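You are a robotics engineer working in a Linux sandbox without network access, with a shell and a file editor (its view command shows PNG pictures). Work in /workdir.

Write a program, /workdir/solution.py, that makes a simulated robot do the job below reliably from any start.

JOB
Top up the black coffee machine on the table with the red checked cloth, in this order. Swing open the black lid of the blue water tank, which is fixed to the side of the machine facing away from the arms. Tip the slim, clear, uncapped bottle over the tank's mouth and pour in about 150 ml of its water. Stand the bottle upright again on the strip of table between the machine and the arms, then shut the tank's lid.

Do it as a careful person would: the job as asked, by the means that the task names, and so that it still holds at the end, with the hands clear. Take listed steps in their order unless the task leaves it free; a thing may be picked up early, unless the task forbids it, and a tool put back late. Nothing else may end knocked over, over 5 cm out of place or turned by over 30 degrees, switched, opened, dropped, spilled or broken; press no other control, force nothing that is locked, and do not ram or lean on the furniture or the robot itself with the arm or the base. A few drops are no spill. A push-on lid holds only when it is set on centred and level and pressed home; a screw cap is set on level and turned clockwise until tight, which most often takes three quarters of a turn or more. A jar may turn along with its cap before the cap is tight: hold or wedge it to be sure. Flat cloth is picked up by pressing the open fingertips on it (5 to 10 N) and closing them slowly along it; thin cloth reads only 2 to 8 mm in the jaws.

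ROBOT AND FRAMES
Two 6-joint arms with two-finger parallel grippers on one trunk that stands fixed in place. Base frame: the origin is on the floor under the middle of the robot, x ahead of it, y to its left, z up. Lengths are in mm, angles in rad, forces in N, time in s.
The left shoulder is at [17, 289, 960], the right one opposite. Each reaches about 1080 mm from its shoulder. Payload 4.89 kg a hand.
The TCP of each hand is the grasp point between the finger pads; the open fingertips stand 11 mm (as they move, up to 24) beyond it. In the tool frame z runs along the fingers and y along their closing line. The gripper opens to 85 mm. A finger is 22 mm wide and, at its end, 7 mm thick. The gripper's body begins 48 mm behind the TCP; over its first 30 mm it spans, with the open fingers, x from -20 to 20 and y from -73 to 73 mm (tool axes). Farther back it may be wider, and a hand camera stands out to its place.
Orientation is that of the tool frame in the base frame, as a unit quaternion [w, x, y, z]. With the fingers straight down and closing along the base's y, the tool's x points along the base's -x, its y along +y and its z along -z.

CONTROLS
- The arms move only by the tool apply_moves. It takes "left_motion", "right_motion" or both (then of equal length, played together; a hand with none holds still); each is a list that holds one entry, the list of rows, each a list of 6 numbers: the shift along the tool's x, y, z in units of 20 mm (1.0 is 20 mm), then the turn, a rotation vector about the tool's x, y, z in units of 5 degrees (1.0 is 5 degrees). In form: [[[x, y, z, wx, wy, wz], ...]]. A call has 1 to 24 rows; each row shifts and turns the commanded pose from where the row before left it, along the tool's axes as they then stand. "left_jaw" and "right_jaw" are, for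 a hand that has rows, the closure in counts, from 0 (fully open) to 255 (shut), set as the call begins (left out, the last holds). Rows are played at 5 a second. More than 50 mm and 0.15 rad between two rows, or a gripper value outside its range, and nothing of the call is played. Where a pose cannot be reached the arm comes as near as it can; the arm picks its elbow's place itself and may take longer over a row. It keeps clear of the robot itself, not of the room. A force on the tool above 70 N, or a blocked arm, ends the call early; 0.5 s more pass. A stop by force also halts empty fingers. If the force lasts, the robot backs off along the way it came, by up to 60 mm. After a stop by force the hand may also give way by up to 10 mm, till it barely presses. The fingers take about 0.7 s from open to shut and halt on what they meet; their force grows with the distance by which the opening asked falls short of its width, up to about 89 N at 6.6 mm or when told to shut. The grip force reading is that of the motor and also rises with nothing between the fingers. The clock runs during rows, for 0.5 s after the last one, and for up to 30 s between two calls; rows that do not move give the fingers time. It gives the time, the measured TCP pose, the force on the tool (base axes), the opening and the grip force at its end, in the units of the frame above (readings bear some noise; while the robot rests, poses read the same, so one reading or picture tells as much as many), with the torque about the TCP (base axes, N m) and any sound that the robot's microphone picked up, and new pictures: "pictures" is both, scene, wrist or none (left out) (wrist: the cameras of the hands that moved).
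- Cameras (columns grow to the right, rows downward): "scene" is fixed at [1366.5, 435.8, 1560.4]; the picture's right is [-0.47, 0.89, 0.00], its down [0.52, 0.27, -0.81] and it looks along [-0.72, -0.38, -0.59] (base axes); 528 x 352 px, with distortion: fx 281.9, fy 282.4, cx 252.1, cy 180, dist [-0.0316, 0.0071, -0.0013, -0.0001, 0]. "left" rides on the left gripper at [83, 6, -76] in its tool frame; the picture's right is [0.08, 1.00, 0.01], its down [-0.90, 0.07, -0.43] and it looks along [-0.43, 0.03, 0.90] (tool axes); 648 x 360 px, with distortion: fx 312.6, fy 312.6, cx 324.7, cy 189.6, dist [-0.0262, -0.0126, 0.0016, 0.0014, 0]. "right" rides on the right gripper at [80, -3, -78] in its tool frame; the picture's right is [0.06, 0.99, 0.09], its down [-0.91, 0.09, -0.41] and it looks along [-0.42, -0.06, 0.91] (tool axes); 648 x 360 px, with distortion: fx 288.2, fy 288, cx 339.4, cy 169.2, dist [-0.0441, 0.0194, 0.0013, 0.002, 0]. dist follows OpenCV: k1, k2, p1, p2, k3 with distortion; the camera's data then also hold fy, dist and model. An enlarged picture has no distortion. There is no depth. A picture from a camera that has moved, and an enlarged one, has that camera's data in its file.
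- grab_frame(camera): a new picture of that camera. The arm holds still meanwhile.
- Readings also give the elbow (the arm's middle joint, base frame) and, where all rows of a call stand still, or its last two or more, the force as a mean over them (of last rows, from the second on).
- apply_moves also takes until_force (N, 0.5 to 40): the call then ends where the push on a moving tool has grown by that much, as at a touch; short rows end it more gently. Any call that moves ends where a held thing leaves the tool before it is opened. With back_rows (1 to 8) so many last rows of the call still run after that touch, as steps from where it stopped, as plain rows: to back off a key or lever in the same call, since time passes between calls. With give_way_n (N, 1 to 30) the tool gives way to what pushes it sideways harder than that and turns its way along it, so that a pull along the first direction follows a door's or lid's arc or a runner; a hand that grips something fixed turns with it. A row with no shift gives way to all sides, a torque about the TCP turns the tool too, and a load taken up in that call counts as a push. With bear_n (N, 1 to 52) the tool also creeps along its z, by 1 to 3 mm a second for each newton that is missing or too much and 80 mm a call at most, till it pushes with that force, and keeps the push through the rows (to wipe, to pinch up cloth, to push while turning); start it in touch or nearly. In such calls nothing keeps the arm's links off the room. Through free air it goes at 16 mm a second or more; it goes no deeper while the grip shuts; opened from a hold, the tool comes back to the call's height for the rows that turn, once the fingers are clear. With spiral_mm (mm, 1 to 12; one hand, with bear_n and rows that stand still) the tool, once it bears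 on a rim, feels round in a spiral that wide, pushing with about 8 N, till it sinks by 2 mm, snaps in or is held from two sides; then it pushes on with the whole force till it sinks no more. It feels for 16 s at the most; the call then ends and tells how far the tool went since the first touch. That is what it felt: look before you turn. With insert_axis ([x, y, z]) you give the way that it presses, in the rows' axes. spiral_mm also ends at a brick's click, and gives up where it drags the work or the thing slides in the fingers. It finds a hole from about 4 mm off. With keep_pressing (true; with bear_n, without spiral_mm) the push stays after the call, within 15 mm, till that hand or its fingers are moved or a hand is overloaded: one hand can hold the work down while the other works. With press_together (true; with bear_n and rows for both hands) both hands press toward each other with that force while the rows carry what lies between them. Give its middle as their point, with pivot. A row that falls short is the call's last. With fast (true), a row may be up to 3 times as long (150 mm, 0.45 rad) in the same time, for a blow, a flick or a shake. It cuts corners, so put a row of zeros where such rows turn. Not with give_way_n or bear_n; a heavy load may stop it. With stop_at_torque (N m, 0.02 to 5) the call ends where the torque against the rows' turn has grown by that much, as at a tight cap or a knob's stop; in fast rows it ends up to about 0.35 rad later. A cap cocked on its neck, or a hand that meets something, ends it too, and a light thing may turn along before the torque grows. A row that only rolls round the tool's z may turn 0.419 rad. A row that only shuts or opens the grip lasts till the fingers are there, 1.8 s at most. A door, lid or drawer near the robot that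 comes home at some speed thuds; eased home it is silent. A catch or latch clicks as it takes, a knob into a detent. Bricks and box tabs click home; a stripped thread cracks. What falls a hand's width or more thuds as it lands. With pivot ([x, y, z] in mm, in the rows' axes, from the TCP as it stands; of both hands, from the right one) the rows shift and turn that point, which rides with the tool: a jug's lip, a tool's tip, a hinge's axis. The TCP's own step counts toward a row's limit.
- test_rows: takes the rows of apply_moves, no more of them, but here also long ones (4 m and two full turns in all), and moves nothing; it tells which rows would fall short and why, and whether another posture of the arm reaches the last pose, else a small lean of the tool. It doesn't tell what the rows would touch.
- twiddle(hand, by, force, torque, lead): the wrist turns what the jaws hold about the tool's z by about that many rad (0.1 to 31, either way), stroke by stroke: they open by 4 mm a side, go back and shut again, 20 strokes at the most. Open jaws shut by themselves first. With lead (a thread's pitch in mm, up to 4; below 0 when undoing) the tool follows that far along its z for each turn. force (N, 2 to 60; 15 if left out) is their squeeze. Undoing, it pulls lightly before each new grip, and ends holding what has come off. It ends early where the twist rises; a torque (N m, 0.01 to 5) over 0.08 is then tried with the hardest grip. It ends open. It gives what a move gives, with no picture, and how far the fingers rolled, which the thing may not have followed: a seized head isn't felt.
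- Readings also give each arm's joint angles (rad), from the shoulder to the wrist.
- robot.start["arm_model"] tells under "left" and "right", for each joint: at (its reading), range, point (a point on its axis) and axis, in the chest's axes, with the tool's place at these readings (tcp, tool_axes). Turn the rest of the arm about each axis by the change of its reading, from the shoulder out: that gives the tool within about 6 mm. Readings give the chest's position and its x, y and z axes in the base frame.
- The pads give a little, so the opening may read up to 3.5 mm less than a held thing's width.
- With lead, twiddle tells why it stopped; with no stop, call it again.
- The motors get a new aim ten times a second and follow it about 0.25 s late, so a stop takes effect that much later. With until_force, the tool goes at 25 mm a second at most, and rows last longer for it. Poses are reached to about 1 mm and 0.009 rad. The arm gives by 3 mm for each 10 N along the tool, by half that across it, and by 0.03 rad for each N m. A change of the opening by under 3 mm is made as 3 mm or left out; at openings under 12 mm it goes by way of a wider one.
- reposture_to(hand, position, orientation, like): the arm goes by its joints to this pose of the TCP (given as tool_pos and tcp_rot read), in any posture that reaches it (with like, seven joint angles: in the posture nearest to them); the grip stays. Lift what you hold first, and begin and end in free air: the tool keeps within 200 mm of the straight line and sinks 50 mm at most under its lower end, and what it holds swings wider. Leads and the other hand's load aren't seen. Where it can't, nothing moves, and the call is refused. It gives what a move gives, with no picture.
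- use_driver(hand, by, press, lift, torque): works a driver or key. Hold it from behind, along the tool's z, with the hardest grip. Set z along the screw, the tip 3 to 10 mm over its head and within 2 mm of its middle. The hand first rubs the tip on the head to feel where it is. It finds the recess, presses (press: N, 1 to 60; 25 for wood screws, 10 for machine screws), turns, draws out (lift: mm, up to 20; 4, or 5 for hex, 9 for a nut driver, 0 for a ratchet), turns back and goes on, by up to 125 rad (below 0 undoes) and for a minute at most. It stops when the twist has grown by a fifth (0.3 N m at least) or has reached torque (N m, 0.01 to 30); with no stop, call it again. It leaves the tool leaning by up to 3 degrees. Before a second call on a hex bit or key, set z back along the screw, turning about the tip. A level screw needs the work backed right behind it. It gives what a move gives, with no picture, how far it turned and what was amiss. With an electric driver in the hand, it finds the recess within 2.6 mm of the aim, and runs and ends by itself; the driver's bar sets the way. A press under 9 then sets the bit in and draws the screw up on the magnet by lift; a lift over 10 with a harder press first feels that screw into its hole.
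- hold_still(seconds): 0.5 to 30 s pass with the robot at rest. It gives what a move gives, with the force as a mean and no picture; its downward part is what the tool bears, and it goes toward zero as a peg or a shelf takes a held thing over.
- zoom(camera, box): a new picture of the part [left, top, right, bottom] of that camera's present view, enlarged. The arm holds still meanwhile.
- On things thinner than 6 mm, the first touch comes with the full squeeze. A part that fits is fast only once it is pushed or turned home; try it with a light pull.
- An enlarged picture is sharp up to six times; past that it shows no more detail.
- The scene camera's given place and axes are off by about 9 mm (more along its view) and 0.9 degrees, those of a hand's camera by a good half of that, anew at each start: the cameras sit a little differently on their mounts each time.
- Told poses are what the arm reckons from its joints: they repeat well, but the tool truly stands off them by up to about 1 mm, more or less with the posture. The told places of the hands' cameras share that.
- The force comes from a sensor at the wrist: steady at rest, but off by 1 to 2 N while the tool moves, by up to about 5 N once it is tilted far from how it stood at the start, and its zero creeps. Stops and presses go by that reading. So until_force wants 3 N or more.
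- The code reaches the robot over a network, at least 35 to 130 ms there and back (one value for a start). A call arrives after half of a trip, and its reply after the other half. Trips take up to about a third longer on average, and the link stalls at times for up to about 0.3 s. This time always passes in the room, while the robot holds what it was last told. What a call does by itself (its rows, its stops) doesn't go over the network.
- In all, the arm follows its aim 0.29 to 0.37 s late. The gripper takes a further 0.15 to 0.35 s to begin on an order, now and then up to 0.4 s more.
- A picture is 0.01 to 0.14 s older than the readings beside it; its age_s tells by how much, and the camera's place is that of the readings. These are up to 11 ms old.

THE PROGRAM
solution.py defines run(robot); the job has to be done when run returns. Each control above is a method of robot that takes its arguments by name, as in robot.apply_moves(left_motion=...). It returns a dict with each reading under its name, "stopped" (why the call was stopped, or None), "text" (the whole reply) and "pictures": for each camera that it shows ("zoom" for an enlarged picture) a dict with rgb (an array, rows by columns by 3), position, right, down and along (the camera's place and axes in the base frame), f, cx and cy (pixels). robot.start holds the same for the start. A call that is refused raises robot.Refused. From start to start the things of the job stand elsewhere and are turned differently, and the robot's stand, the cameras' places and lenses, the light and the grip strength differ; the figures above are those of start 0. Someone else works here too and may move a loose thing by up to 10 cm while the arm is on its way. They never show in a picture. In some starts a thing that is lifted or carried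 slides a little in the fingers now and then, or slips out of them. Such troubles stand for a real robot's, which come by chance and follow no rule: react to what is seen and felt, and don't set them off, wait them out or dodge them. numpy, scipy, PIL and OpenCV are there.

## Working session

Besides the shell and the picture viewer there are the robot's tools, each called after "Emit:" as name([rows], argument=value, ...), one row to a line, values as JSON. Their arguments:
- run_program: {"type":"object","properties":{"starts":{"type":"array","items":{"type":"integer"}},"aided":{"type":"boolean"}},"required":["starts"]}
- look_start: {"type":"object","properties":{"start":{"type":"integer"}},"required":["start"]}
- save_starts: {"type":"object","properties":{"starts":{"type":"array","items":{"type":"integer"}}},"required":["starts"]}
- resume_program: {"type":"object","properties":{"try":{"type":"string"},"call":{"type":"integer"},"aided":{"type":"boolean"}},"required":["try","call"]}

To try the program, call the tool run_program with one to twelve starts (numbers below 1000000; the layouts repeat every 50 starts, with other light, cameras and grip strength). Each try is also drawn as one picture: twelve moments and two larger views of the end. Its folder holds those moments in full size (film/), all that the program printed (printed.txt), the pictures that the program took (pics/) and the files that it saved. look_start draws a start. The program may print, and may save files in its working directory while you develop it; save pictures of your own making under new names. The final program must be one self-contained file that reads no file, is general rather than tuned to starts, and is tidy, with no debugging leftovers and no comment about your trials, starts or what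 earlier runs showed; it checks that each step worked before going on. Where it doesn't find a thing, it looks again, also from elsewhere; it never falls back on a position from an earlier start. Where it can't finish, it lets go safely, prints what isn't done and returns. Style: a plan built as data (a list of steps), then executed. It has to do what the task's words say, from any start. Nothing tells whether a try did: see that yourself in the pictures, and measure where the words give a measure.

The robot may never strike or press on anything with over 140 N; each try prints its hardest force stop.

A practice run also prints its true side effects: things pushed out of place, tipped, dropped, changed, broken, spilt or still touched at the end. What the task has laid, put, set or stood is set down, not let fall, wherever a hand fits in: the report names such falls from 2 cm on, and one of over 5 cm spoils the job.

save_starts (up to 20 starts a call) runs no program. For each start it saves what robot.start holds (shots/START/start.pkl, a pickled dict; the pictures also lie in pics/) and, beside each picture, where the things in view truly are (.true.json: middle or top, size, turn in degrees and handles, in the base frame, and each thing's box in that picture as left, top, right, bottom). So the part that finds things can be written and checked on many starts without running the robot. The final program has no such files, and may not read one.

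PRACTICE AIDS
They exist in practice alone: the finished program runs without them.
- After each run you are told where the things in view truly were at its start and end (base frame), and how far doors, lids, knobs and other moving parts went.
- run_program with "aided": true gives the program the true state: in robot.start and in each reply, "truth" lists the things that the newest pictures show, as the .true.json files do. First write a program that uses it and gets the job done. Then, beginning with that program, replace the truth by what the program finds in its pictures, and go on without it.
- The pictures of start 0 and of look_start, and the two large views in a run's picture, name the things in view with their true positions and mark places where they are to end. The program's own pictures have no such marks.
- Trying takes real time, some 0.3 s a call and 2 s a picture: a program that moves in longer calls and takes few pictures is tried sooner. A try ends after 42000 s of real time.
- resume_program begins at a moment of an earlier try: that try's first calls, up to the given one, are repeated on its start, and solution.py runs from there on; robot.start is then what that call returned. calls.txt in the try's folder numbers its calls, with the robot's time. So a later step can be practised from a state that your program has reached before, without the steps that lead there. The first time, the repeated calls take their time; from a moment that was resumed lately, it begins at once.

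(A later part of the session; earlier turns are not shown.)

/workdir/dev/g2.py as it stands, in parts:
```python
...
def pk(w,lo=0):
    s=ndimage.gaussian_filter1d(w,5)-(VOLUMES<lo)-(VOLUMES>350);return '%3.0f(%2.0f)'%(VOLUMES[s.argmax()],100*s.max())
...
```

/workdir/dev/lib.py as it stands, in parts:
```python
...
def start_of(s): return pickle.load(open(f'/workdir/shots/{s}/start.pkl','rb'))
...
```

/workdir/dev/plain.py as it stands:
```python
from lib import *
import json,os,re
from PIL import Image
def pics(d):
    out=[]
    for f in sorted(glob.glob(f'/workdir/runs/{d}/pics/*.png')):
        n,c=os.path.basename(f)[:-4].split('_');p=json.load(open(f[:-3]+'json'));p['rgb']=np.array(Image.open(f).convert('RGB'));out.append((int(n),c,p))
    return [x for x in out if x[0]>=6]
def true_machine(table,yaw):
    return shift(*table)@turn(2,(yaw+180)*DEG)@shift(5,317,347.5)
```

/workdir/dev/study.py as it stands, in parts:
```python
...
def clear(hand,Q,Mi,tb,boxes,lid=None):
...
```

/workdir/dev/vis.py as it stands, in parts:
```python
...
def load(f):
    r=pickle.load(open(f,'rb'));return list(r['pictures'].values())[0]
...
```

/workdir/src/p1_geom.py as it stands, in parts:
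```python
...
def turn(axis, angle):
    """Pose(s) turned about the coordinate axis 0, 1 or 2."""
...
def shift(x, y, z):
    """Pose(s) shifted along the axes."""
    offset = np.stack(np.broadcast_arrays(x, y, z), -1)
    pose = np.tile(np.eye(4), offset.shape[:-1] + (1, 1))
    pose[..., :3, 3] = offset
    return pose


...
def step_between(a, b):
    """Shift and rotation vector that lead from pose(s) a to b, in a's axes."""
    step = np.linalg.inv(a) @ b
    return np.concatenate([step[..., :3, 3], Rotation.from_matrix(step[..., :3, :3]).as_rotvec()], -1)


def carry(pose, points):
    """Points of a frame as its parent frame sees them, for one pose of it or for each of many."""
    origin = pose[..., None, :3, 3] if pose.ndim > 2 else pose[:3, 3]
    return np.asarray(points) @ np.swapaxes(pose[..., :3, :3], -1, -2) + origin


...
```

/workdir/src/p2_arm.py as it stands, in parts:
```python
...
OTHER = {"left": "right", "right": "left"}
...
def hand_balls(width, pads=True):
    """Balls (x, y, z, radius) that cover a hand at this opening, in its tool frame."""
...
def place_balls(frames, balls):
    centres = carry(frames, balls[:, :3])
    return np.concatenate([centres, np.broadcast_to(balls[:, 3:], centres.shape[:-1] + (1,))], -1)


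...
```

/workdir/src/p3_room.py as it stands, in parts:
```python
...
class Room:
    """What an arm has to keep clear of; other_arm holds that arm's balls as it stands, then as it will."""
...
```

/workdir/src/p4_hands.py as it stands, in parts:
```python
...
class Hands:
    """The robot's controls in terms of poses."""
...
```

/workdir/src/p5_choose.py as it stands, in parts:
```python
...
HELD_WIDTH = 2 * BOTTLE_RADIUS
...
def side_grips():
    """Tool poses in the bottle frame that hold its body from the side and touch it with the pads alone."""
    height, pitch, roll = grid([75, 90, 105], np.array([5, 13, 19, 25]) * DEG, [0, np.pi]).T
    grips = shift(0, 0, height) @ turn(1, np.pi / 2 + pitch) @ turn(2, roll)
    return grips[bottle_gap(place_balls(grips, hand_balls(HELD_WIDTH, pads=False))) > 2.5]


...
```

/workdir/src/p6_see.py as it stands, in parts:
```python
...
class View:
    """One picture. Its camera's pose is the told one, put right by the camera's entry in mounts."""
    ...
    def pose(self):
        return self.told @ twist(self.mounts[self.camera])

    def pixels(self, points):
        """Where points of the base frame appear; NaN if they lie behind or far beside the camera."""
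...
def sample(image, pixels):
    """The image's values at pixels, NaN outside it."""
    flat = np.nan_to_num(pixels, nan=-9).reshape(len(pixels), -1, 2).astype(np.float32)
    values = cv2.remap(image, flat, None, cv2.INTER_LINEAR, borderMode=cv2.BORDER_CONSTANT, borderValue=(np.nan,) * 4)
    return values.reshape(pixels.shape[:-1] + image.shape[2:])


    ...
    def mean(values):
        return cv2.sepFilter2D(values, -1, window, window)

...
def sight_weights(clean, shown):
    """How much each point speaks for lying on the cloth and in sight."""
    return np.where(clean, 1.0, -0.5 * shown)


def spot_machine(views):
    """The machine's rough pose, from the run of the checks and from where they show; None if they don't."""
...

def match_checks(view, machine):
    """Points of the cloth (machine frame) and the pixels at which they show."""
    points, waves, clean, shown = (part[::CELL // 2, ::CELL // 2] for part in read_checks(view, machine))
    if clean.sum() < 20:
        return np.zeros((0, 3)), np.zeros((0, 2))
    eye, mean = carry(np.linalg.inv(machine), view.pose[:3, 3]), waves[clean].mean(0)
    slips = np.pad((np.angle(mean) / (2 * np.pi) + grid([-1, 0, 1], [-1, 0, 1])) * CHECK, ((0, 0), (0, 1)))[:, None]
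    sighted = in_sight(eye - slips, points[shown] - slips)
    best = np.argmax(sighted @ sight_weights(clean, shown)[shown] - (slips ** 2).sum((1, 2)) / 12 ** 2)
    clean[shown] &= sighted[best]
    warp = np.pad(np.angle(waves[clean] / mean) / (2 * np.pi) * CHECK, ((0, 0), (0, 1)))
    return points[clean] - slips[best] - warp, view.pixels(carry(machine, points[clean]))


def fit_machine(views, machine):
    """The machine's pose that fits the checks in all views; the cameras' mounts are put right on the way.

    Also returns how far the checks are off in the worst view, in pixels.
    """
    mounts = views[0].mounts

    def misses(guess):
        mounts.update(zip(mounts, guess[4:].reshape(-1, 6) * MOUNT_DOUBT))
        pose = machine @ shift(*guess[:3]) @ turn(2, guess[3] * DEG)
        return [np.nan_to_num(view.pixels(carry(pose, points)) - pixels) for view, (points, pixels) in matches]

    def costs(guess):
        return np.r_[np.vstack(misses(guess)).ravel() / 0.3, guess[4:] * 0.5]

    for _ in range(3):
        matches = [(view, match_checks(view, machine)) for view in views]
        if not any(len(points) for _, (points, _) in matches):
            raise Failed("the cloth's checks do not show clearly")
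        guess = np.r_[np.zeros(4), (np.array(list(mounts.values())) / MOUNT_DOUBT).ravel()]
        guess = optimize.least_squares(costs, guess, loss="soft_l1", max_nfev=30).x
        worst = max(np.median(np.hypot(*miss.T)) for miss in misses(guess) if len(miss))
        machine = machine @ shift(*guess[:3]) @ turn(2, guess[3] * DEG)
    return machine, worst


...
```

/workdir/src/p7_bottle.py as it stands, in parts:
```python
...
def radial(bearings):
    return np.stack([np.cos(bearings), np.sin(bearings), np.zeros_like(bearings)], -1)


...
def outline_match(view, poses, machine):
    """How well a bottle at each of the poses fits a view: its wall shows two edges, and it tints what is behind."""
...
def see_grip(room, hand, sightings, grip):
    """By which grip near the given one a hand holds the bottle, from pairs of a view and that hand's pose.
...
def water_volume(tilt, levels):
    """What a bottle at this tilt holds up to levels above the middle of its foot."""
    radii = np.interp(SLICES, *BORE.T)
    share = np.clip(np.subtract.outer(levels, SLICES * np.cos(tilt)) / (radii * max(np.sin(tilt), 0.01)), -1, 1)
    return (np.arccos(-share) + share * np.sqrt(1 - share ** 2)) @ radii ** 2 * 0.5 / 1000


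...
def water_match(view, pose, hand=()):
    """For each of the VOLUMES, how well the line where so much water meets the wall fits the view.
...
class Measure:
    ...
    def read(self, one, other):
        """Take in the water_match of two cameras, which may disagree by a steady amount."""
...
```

View /tmp/a.png

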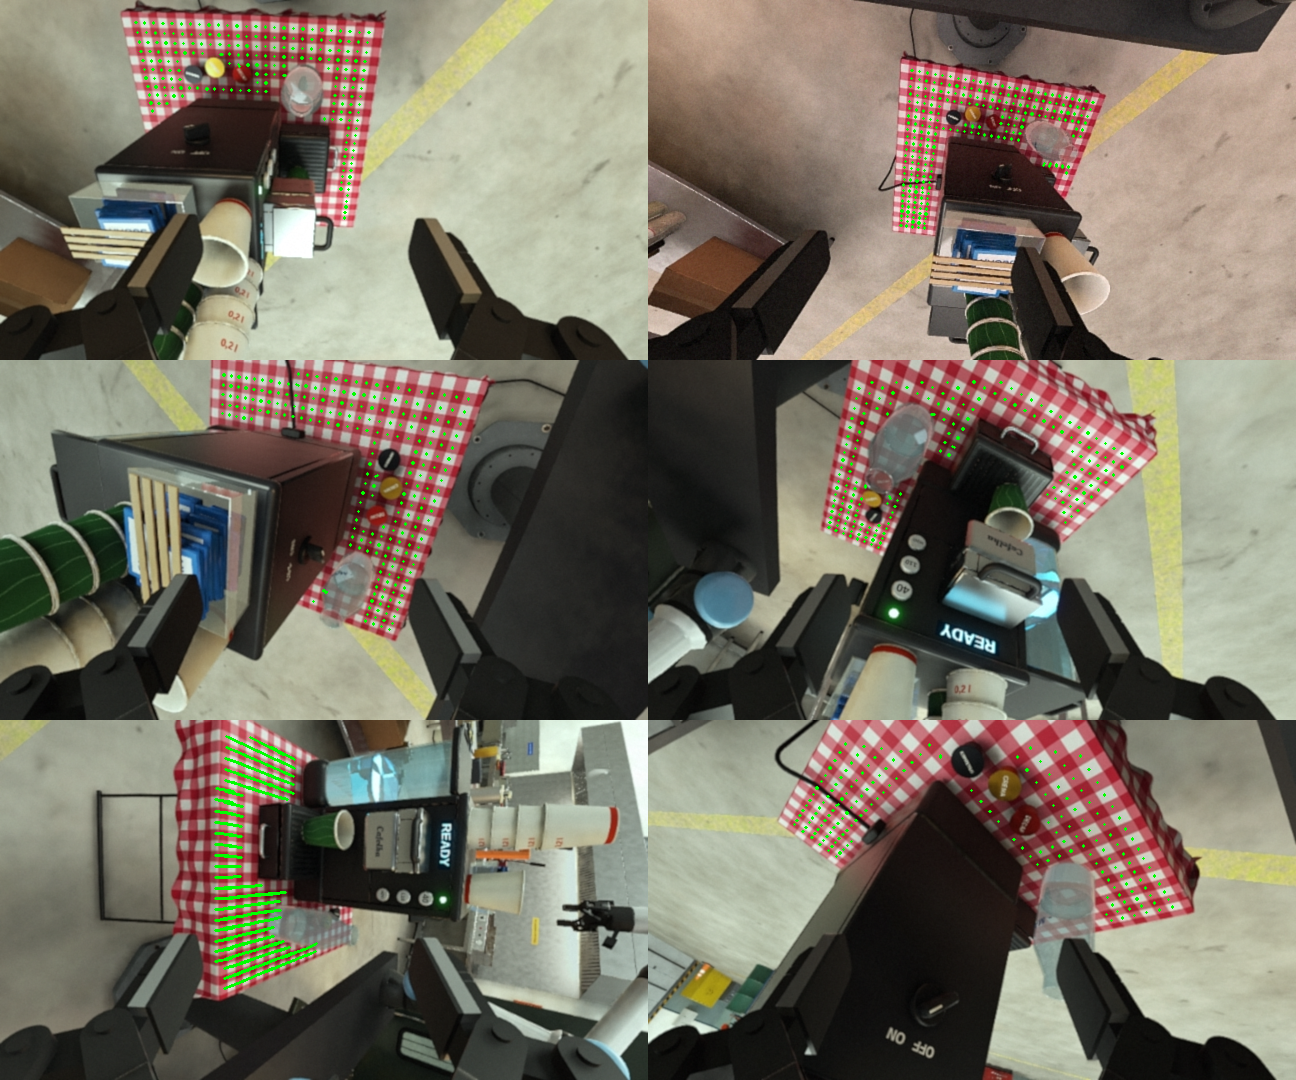

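```bash
cd /workdir/dev && export OMP_NUM_THREADS=1 OPENBLAS_NUM_THREADS=1 && cat > v_plain.py <<'E'
"""v_plain.py run: reads truth from runs/<run>.txt lines: start bx by ex ey tx ty tz yaw"""
from plain import *
def unwrap(v,P,tag):
    e=carry(np.linalg.inv(P),v.pose[:3,3]);b=np.arctan2(e[1],e[0])
    a,z=np.meshgrid(np.linspace(-44,44,200),np.linspace(100,-5,300));x=np.sqrt(np.maximum(36.2**2-a**2,0))
    im=np.nan_to_num(sample(v.rgb,v.pixels(carry(P@turn(2,b),np.stack([x,a,z],-1)))))[...,::-1].copy();im=((im-np.percentile(im,2))/(np.percentile(im,98)-np.percentile(im,2))*255).clip(0,255).astype(np.uint8)
    L=np.arange(0,130,.1);V=water_volume(0,L)
    for k in range(50,351,50):y=int((100-np.interp(k,V,L))/105*300);cv2.line(im,(95,y),(105,y),(0,255,0));cv2.putText(im,str(k),(108,y+3),0,.35,(0,255,0))
    cv2.putText(im,tag,(2,14),0,.5,(0,255,255));return im
from g2 import pk
rows=[]
for line in open(f'../runs/{sys.argv[1]}.txt'):
    s,bx,by,ex,ey,tx,ty,tz,yaw=map(int,line.split())
    if str(s) not in sys.argv[3:]:continue
    d=f'{sys.argv[1]}_start{s}';P=pics(d);k=max(i for i,x in enumerate(P) if x[1]=='scene');P=P[k:]
    mo={c:np.zeros(6) for c in('scene','left','right')};M=true_machine([tx,ty,tz],yaw)
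    V=[View(c,p,mo) for n,c,p in P[:11]];m,w=fit_machine(V[:3],M);m,w=fit_machine(V,m)
    Z_=[p for n,c,p in P if c=='zoom'];S=[View(c,p,mo) for n,c,p in P[11:14]];E=View(P[-1][1],P[-1][2],mo)
    A,B=shift(bx,by,tz),shift(ex,ey,tz)
    print(s,'fit',step_between(M,m)[:3],'%.2f'%w,'end spot',carry(np.linalg.inv(m),B[:3,3])[:2],'start',pk(np.mean([water_match(v,A) for v in S],0),120),'end',pk(water_match(E,B),30),open(f'../runs/{d}/printed.txt').read().split('Poured')[-1][:7],flush=True)
    z=[cv2.resize(p['rgb'][...,::-1],(540,300),interpolation=cv2.INTER_AREA)[:,70:470] for p in(Z_[1],Z_[-2])]
    rows.append(np.hstack([unwrap(S[1],A,f'{s} before'),unwrap(S[2],A,'before'),unwrap(E,B,'after'),*z]))
cv2.imwrite(sys.argv[2],np.vstack(rows))
E
cat > ../runs/026.txt <<'E'
30 693 -219 692 -226 863 -237 730 177
31 464 105 423 82 413 -1 723 82
32 414 185 391 190 368 -1 720 83
33 405 130 344 87 336 0 719 83
34 403 148 321 78 312 -17 711 81
35 412 137 363 124 357 24 726 88
36 405 139 393 136 385 -7 726 86
37 413 104 409 108 386 -61 728 82
38 347 226 338 213 328 23 729 87
39 523 99 474 112 435 -71 726 77
E
python v_plain.py 026 /tmp/a1.png 30 31 32 33 34 & python v_plain.py 026 /tmp/a2.png 35 36 37 38 39; wait
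```

```text
30 fit [-1.6  -0.7   1.15] 0.68 end spot [-174.03 -314.66] start 280(15) end 122(13)  147 ml
35 fit [-0.04 -0.43 -0.35] 0.46 end spot [-104.74 -314.18] start 212(13) end  44(17)  149 ml
31 fit [-0.45 -0.49  0.11] 0.33 end spot [ -88.51 -318.06] start 265(11) end 104(15)  148 ml
36 fit [-0.6  -0.67  0.53] 0.65 end spot [-148.03 -318.13] start 250( 9) end  38(18)  154 ml
32 fit [-0.97 -0.11 -0.15] 0.66 end spot [-198.15 -316.26] start 214(14) end  30(17)  150 ml
37 fit [-2.11  0.64 -1.13] 0.27 end spot [-174.74 -317.68] start 246(13) end  91(15)  145 ml
33 fit [-0.18  1.11  1.07] 0.54 end spot [ -92.94 -320.54] start 256(19) end  87(18)  157 ml
38 fit [ 0.47 -0.74  0.95] 0.15 end spot [-195.6 -316.3] start 271(17) end 119(16)  150 ml
34 fit [-0.67 -1.82  0.16] 0.38 end spot [-100.45 -320.88] start 226(15) end  41(19)  149 ml
39 fit [-1.46  0.2  -0.55] 0.57 end spot [-191.33 -319.94] start 228(14) end  85(15)  148 ml
```

View /tmp/a1.png

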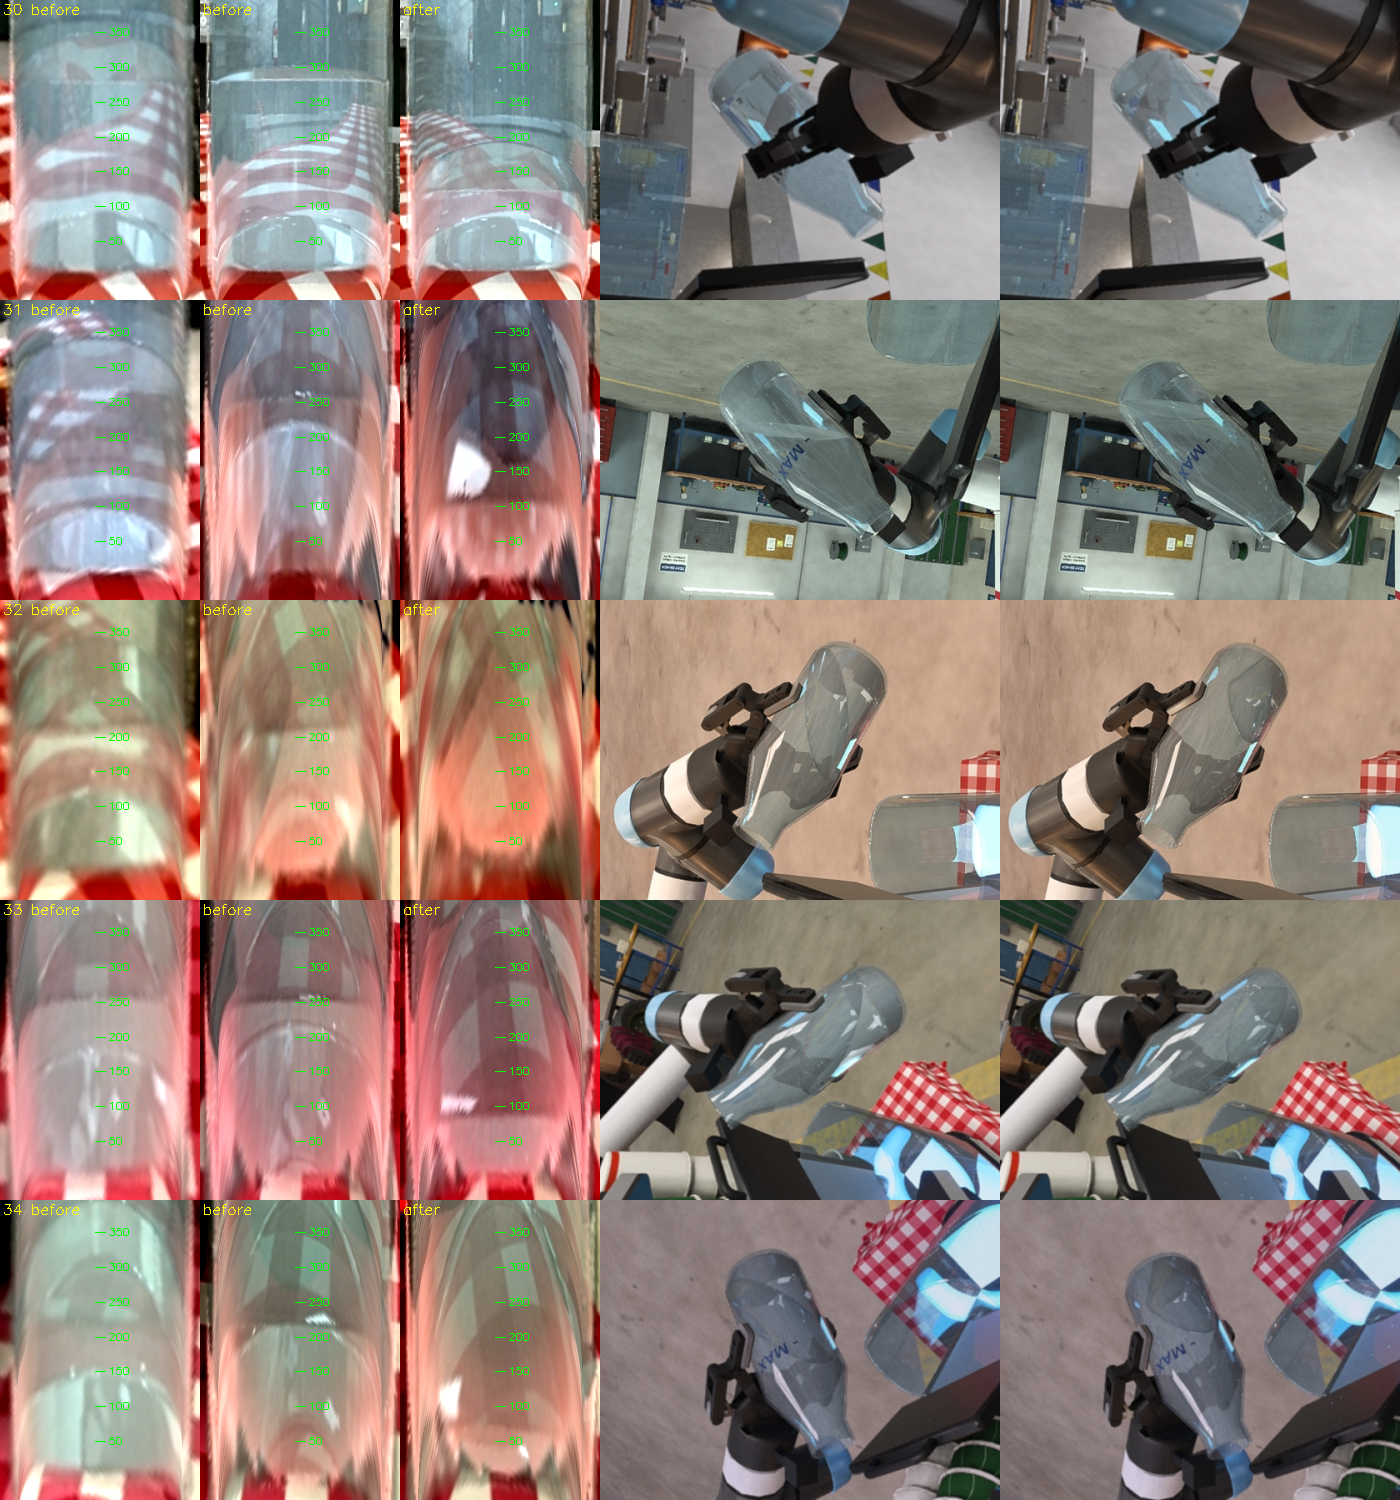

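View /tmp/a2.png

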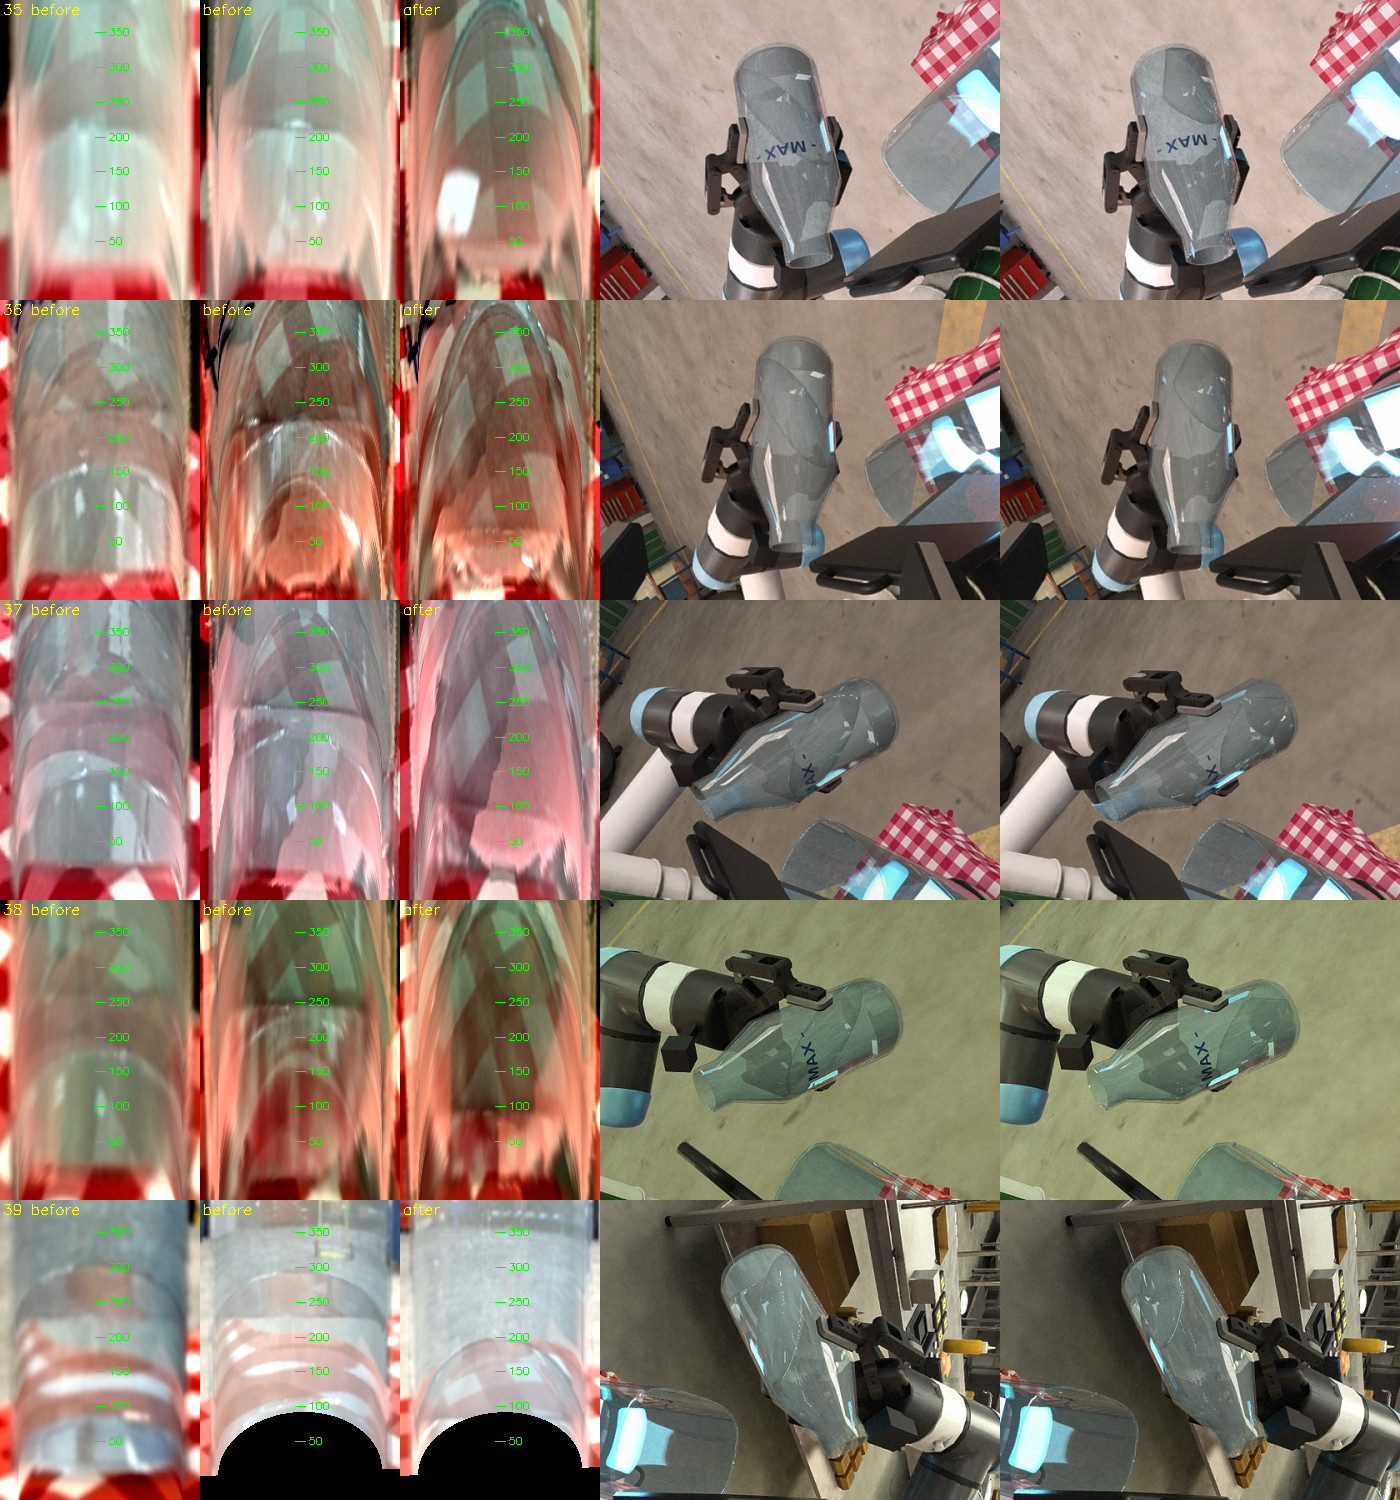

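Emit:
save_starts(starts=[30,31,32,33,34,35,36,37,38,39])

```text
shots/30: start.pkl, pics/000_scene.true.json, pics/000_right.true.json, pics/000_left.true.json
shots/31: start.pkl, pics/000_scene.true.json, pics/000_right.true.json, pics/000_left.true.json
shots/32: start.pkl, pics/000_scene.true.json, pics/000_right.true.json, pics/000_left.true.json
shots/33: start.pkl, pics/000_scene.true.json, pics/000_right.true.json, pics/000_left.true.json
shots/34: start.pkl, pics/000_scene.true.json, pics/000_right.true.json, pics/000_left.true.json
shots/35: start.pkl, pics/000_scene.true.json, pics/000_right.true.json, pics/000_left.true.json
shots/36: start.pkl, pics/000_scene.true.json, pics/000_right.true.json, pics/000_left.true.json
shots/37: start.pkl, pics/000_scene.true.json, pics/000_right.true.json, pics/000_left.true.json
shots/38: start.pkl, pics/000_scene.true.json, pics/000_right.true.json, pics/000_left.true.json
shots/39: start.pkl, pics/000_scene.true.json, pics/000_right.true.json, pics/000_left.true.json
```

```bash
cd /workdir && cat src/p*.py | cmp - solution.py && cmp solution.py runs/026_start30/solution.py; cat runs/026_start35/pics/243_zoom.json; tail -3 runs/026_start3{2,4,5,6}/calls.txt; cat dev/show.py | head -20
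```

```text
{"position": [812.6, -431.4, 1394.0], "right": [-0.678, -0.326, -0.6589], "down": [-0.7337, 0.2454, 0.6335], "along": [-0.0449, 0.9129, -0.4056], "f": 638.9, "cx": 324.9, "cy": 247.4, "age_s": 0.027}import sys,pickle,cv2,numpy as np
def tile(ims,cols,out,sc=1):
    H=max(i.shape[0] for i in ims);W=max(i.shape[1] for i in ims)
    ims=[np.pad(i,((0,H-i.shape[0]),(0,W-i.shape[1]),(0,0))) for i in ims];ims+=[ims[0]*0]*(-len(ims)%cols)
    im=np.vstack([np.hstack(ims[i:i+cols]) for i in range(0,len(ims),cols)]).clip(0,255).astype(np.uint8)
    cv2.imwrite(out,cv2.resize(im,None,fx=sc,fy=sc,interpolation=cv2.INTER_AREA if sc<1 else cv2.INTER_CUBIC))
if __name__=='__main__':
    ims=[]
    for f in sys.argv[4:]:
        im=pickle.load(open(f,'rb'))['picture']['rgb'][...,::-1].copy();cv2.putText(im,'/'.join(f.split('/')[-2:])[:-4],(2,14),0,.5,(0,255,0),1);ims.append(im)
    tile(ims,int(sys.argv[2]),sys.argv[1],float(sys.argv[3]))tail: option used in invalid context -- 3
```

```bash
cd /workdir/dev && export OMP_NUM_THREADS=1 OPENBLAS_NUM_THREADS=1 && cat > v_zoom.py <<'E'
"""Upright, contrast-stretched zoom views before and after the pour, with dotted lines at the best volume and +-30 ml."""
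from plain import *
from g2 import pk
def show(v,P,vol,tag):
    c=carry(P,[0,0,55]);e=v.pose[:3,3];al=(c-e)/np.linalg.norm(c-e);r=np.cross(al,Z);r/=np.linalg.norm(r);u=np.cross(r,al);k=2.4;W,H=370,290
    a,b=np.meshgrid((np.arange(W)-W/2)/k,(H/2-np.arange(H))/k)
    im=np.nan_to_num(sample(v.rgb,v.pixels(c+a[...,None]*r+b[...,None]*u))).mean(-1);mid=im[H//2-70:H//2+70,W//2-70:W//2+70];lo,hi=np.percentile(mid,[1,92])
    im=cv2.cvtColor(((im-lo)/(hi-lo)*170+40).clip(0,255).astype(np.uint8),cv2.COLOR_GRAY2BGR)
    L=np.arange(-40,140,.25);VV=water_volume(np.arccos(P[2,2]),L)
    for dv,col in(-30,(255,120,0)),(0,(0,255,0)),(30,(0,0,255)):
        lev=np.interp(vol+dv,VV,L)+P[2,3];ring=carry(P,36.2*radial(np.arange(0,6.28,.26)));h=(lev-ring[:,2])/P[2,2]
        for p in (ring+h[:,None]*P[:3,2])[h>4]:
            q=(p-e)*np.linalg.norm(c-e)/((p-e)@al);cv2.circle(im,(int(round(q@r*k+W/2)),int(round(H/2-q@u*k))),1,col,-1)
    cv2.putText(im,f'{tag} {vol:.0f}',(2,16),0,.55,(0,255,255),2);return im
rows=[]
for line in open(f'../runs/{sys.argv[1]}.txt'):
    s,bx,by,ex,ey,tx,ty,tz,yaw=map(int,line.split())
    if str(s) not in sys.argv[3:]:continue
    d=f'{sys.argv[1]}_start{s}';P=pics(d);k=max(i for i,x in enumerate(P) if x[1]=='scene');P=P[k:]
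    mo={c:np.zeros(6) for c in('scene','left','right')};M=true_machine([tx,ty,tz],yaw)
    V=[View(c,p,mo) for n,c,p in P[:11]];m,w=fit_machine(V[:3],M);m,w=fit_machine(V,m)
    class Rb:start=start_of(s)
    I=[i for i,x in enumerate(P) if x[1]=='zoom'];ims=[];vols=[]
    for part in I[:3],I[-3:]:
        hand=P[part[0]-1][1];eye=np.linalg.inv(Hands(Rb).pose(hand))@View(hand,Rb.start['pictures'][hand],mo).told;S=[]
        for i in part:
            a,b=View(hand,P[i-1][2],mo),View(OTHER[hand],P[i][2],mo);S+=[(x,a.told@np.linalg.inv(eye)) for x in(a,b)]
        G=side_grips();G=(shift(0,0,np.arange(0,30,1.5))[:,None]@G).reshape(-1,4,4)
        g=G[np.mean([outline_match(v,t@np.linalg.inv(G),m) for v,t in S],0).argmax()];me,g,PP=see_grip(Room(m),hand,S,g)
        w=np.mean([water_match(v,p,place_balls(t,hand_balls(HELD_WIDTH))) for (v,t),p in list(zip(S,PP))[1::2]],0)
        vols.append(float(pk(w,25)[:3]));ims+=[show(S[j][0],PP[j],vols[-1],str(s)) for j in(1,5)]
    print(s,vols,vols[0]-vols[1],'%.2f'%me,flush=True);rows.append(np.hstack(ims))
cv2.imwrite(sys.argv[2],np.vstack(rows))
E
python v_zoom.py 026 /tmp/a1.png 32 33 34 35 36 & python v_zoom.py 026 /tmp/a2.png 30 31 37 38 39; wait
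```

```text
30 [284.0, 135.0] 149.0 0.32
32 [220.0, 71.0] 149.0 0.42
33 [267.0, 111.0] 156.0 0.42
31 [279.0, 129.0] 150.0 0.42
34 [227.0, 91.0] 136.0 0.36
37 [259.0, 106.0] 153.0 0.31
35 [222.0, 72.0] 150.0 0.33
38 [255.0, 95.0] 160.0 0.30
39 [226.0, 88.0] 138.0 0.39
36 [239.0, 82.0] 157.0 0.30
```

View /tmp/a1.png

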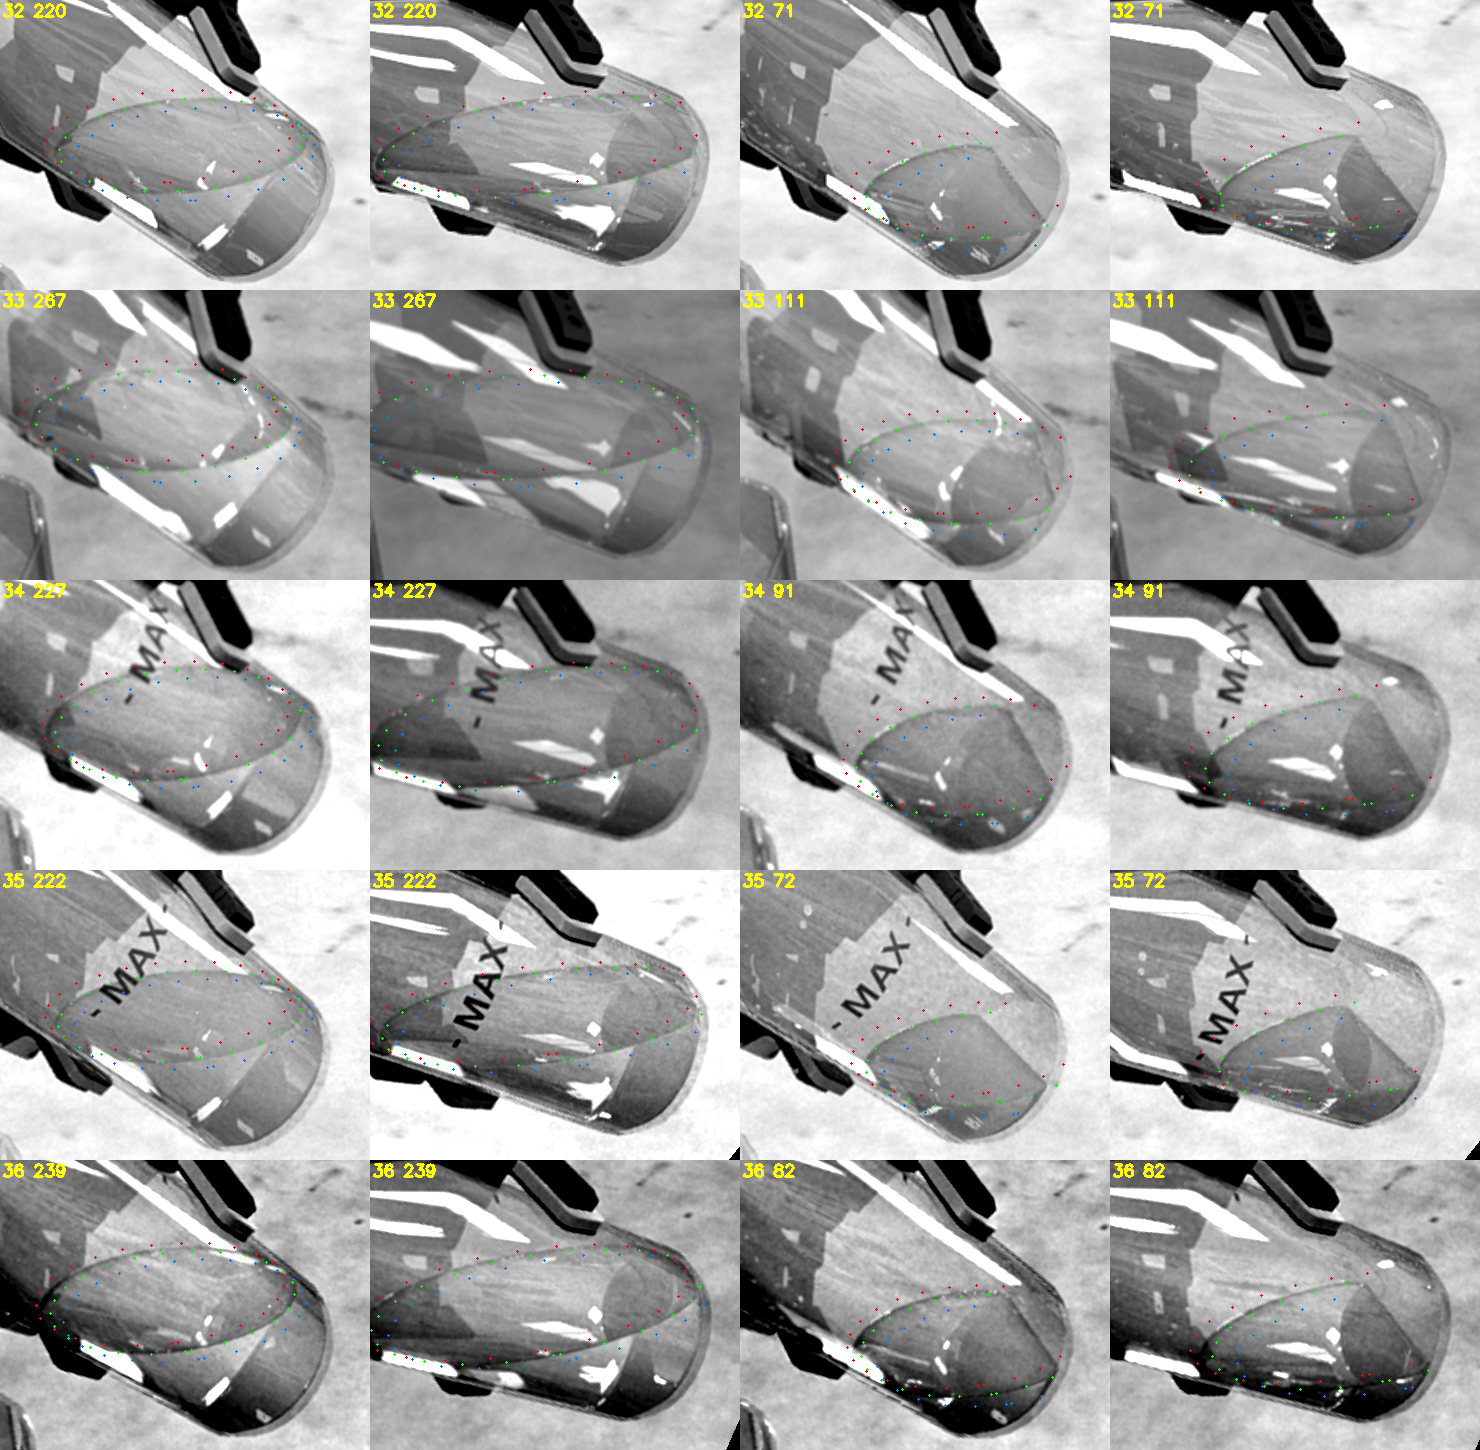

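```bash
cd /workdir/dev && export OMP_NUM_THREADS=1 OPENBLAS_NUM_THREADS=1 && cat > t_slip.py <<'E'
from plain import *
import lib
src=open('../src/p6_see.py').read();src=src[src.index('def match_checks'):src.index('def fit_machine')]
src=src.replace("    clean[shown] &= sighted[best]\n","    LOG.append((view,sighted @ sight_weights(clean, shown)[shown],(slips**2).sum((1,2))**.5,best,[(points[clean]-s,view.pixels(carry(machine,points[clean]))) for s in slips]))\n    clean[shown] &= sighted[best]\n")
lib.LOG=LOG=[];exec(src,lib.__dict__)
out=[]
for d in sys.argv[2:]:
    d=d.split('runs/')[-1];P=pics(d);k=min(i for i,x in enumerate(P) if x[1]=='scene');P=P[k:k+11]
    mo={c:np.zeros(6) for c in('scene','left','right')};V=[View(c,p,mo) for n,c,p in P]
    m=spot_machine(V[:3]);L=[];W=[]
    for k in 3,7,11:
        LOG.clear();m,w=fit_machine(V[:k],m);L+=[(k,i//k,*x) for i,x in enumerate(LOG)];W.append(w)
    for k,it,v,sc,dist,best,c in L:
        right=np.argmin([np.linalg.norm(np.median(v.pixels(carry(m,p))-px,0)) for p,px in c]);out.append((d,k,it,V.index(v),sc,dist,best,right))
    print(d,np.array(W),flush=True)
pickle.dump(out,open(sys.argv[1],'wb'))
E
(timeout 560 python t_slip.py /tmp/p1.pk ../runs/025_* ../runs/026_start3[0-4] ../runs/019_start2{01,02,04,07,13,16} > /tmp/p1.txt 2>&1 & timeout 560 python t_slip.py /tmp/p2.pk ../runs/020_* ../runs/026_start3[5-9] ../runs/019_start2{17,19,20,25,28,29} > /tmp/p2.txt 2>&1; wait); cat /tmp/p1.txt /tmp/p2.txt | cut -c10- | paste - - - -
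python - <<'E'
import pickle,numpy as np
A=pickle.load(open('/tmp/p1.pk','rb'))+pickle.load(open('/tmp/p2.pk','rb'))
for k in 3,7,11:
  for it in 0,1:
    for scene in 0,1:
        B=[a for a in A if a[1]==k and min(a[2],1)==it and (a[3]==0)==scene];o=[]
        for sg in 12,9,7,5,3:
            M=[]
            for a in B:
                s=a[4]-(a[5]/sg)**2;M.append(s[a[7]]-np.delete(s,a[7]).max())
            o.append('s%d %s'%(sg,np.sort(M)[:3].round().astype(int)))
        print(k,it,'scene' if scene else 'hand ',len(B),'max dist %.0f'%max(a[5][a[7]] for a in B),*o)
E
```

```text
314 [0.09 0.12 0.21]	328 [0.11 0.23 0.36]	401 [0.11 0.56 0.86]	405 [0.09 0.17 0.16]
411 [0.1 0.2 0.3]	413 [0.09 0.22 0.4 ]	416 [1.53 0.24 0.51]	420 [0.09 0.23 0.43]
422 [0.11 0.19 0.27]	423 [0.11 0.29 0.49]	425 [0.11 0.29 0.3 ]	426 [0.09 0.16 0.38]
30 [1.05 1.06 0.68]	31 [0.1  0.21 0.33]	32 [0.11 0.39 0.66]	33 [0.11 0.19 0.54]
34 [0.11 0.22 0.38]	201 [0.1  0.17 0.22]	202 [0.11 0.13 0.35]	204 [0.11 0.3  0.55]
207 [0.12 0.16 0.28]	213 [0.08 0.23 0.89]	216 [0.12 0.22 0.6 ]	220 [0.11 0.13 0.28]
301 [0.09 1.25 1.73]	303 [0.09 0.15 0.37]	309 [0.11 0.2  0.26]	311 [0.12 0.14 0.33]
313 [0.1  0.96 1.46]	314 [0.09 0.13 0.18]	319 [0.1  0.21 0.2 ]	322 [0.11 0.15 0.35]
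325 [0.08 0.21 0.33]	326 [0.11 0.24 0.22]	328 [0.11 0.17 0.34]	35 [ 0.11  4.07 13.86]
36 [0.11 0.61 0.64]	37 [0.1  0.15 0.27]	38 [0.12 0.13 0.15]	39 [0.12 0.2  0.57]
217 [0.1  0.22 0.22]	219 [0.08 0.28 0.57]	220 [0.11 0.14 0.48]	225 [0.11 0.16 0.29]
228 [0.09 0.22 0.38]	229 [0.09 0.23 0.53]		
3 0 hand  92 max dist 34 s12 [ 3 10 16] s9 [ 1 16 16] s7 [-2 15 23] s5 [-9  5 15] s3 [-75 -35  -6]
3 0 scene 46 max dist 56 s12 [2 8 9] s9 [-1  7  8] s7 [-7 -5 -5] s5 [-58 -56 -14] s3 [-241 -238  -48]
3 1 hand  184 max dist 2 s12 [17 17 18] s9 [26 26 26] s7 [38 39 39] s5 [69 70 70] s3 [176 178 179]
3 1 scene 92 max dist 1 s12 [ 3  5 15] s9 [12 13 23] s7 [24 26 36] s5 [55 57 66] s3 [166 168 176]
7 0 hand  276 max dist 22 s12 [-1  8 10] s9 [ 6 16 17] s7 [17 19 22] s5 [25 29 29] s3 [44 55 56]
7 0 scene 46 max dist 1 s12 [ 3 15 17] s9 [12 23 25] s7 [24 36 38] s5 [55 66 68] s3 [166 176 179]
7 1 hand  552 max dist 36 s12 [-29 -28   5] s9 [-36 -35   4] s7 [-46 -45   2] s5 [-70 -69  -3] s3 [-160 -157  -20]
7 1 scene 92 max dist 1 s12 [ 3  3 15] s9 [12 12 23] s7 [24 24 36] s5 [55 55 66] s3 [166 166 176]
11 0 hand  460 max dist 35 s12 [-28   1  10] s9 [-35   7  15] s7 [-44  10  16] s5 [-68  -5  28] s3 [-153  -63   11]
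11 0 scene 46 max dist 1 s12 [ 3 15 17] s9 [12 23 25] s7 [24 36 38] s5 [55 66 68] s3 [166 176 179]
11 1 hand  920 max dist 5 s12 [-1  0 10] s9 [ 6  7 18] s7 [18 18 31] s5 [45 45 59] s3 [142 144 162]
11 1 scene 92 max dist 1 s12 [ 3  3 15] s9 [12 12 23] s7 [24 24 36] s5 [55 55 66] s3 [166 166 176]
```

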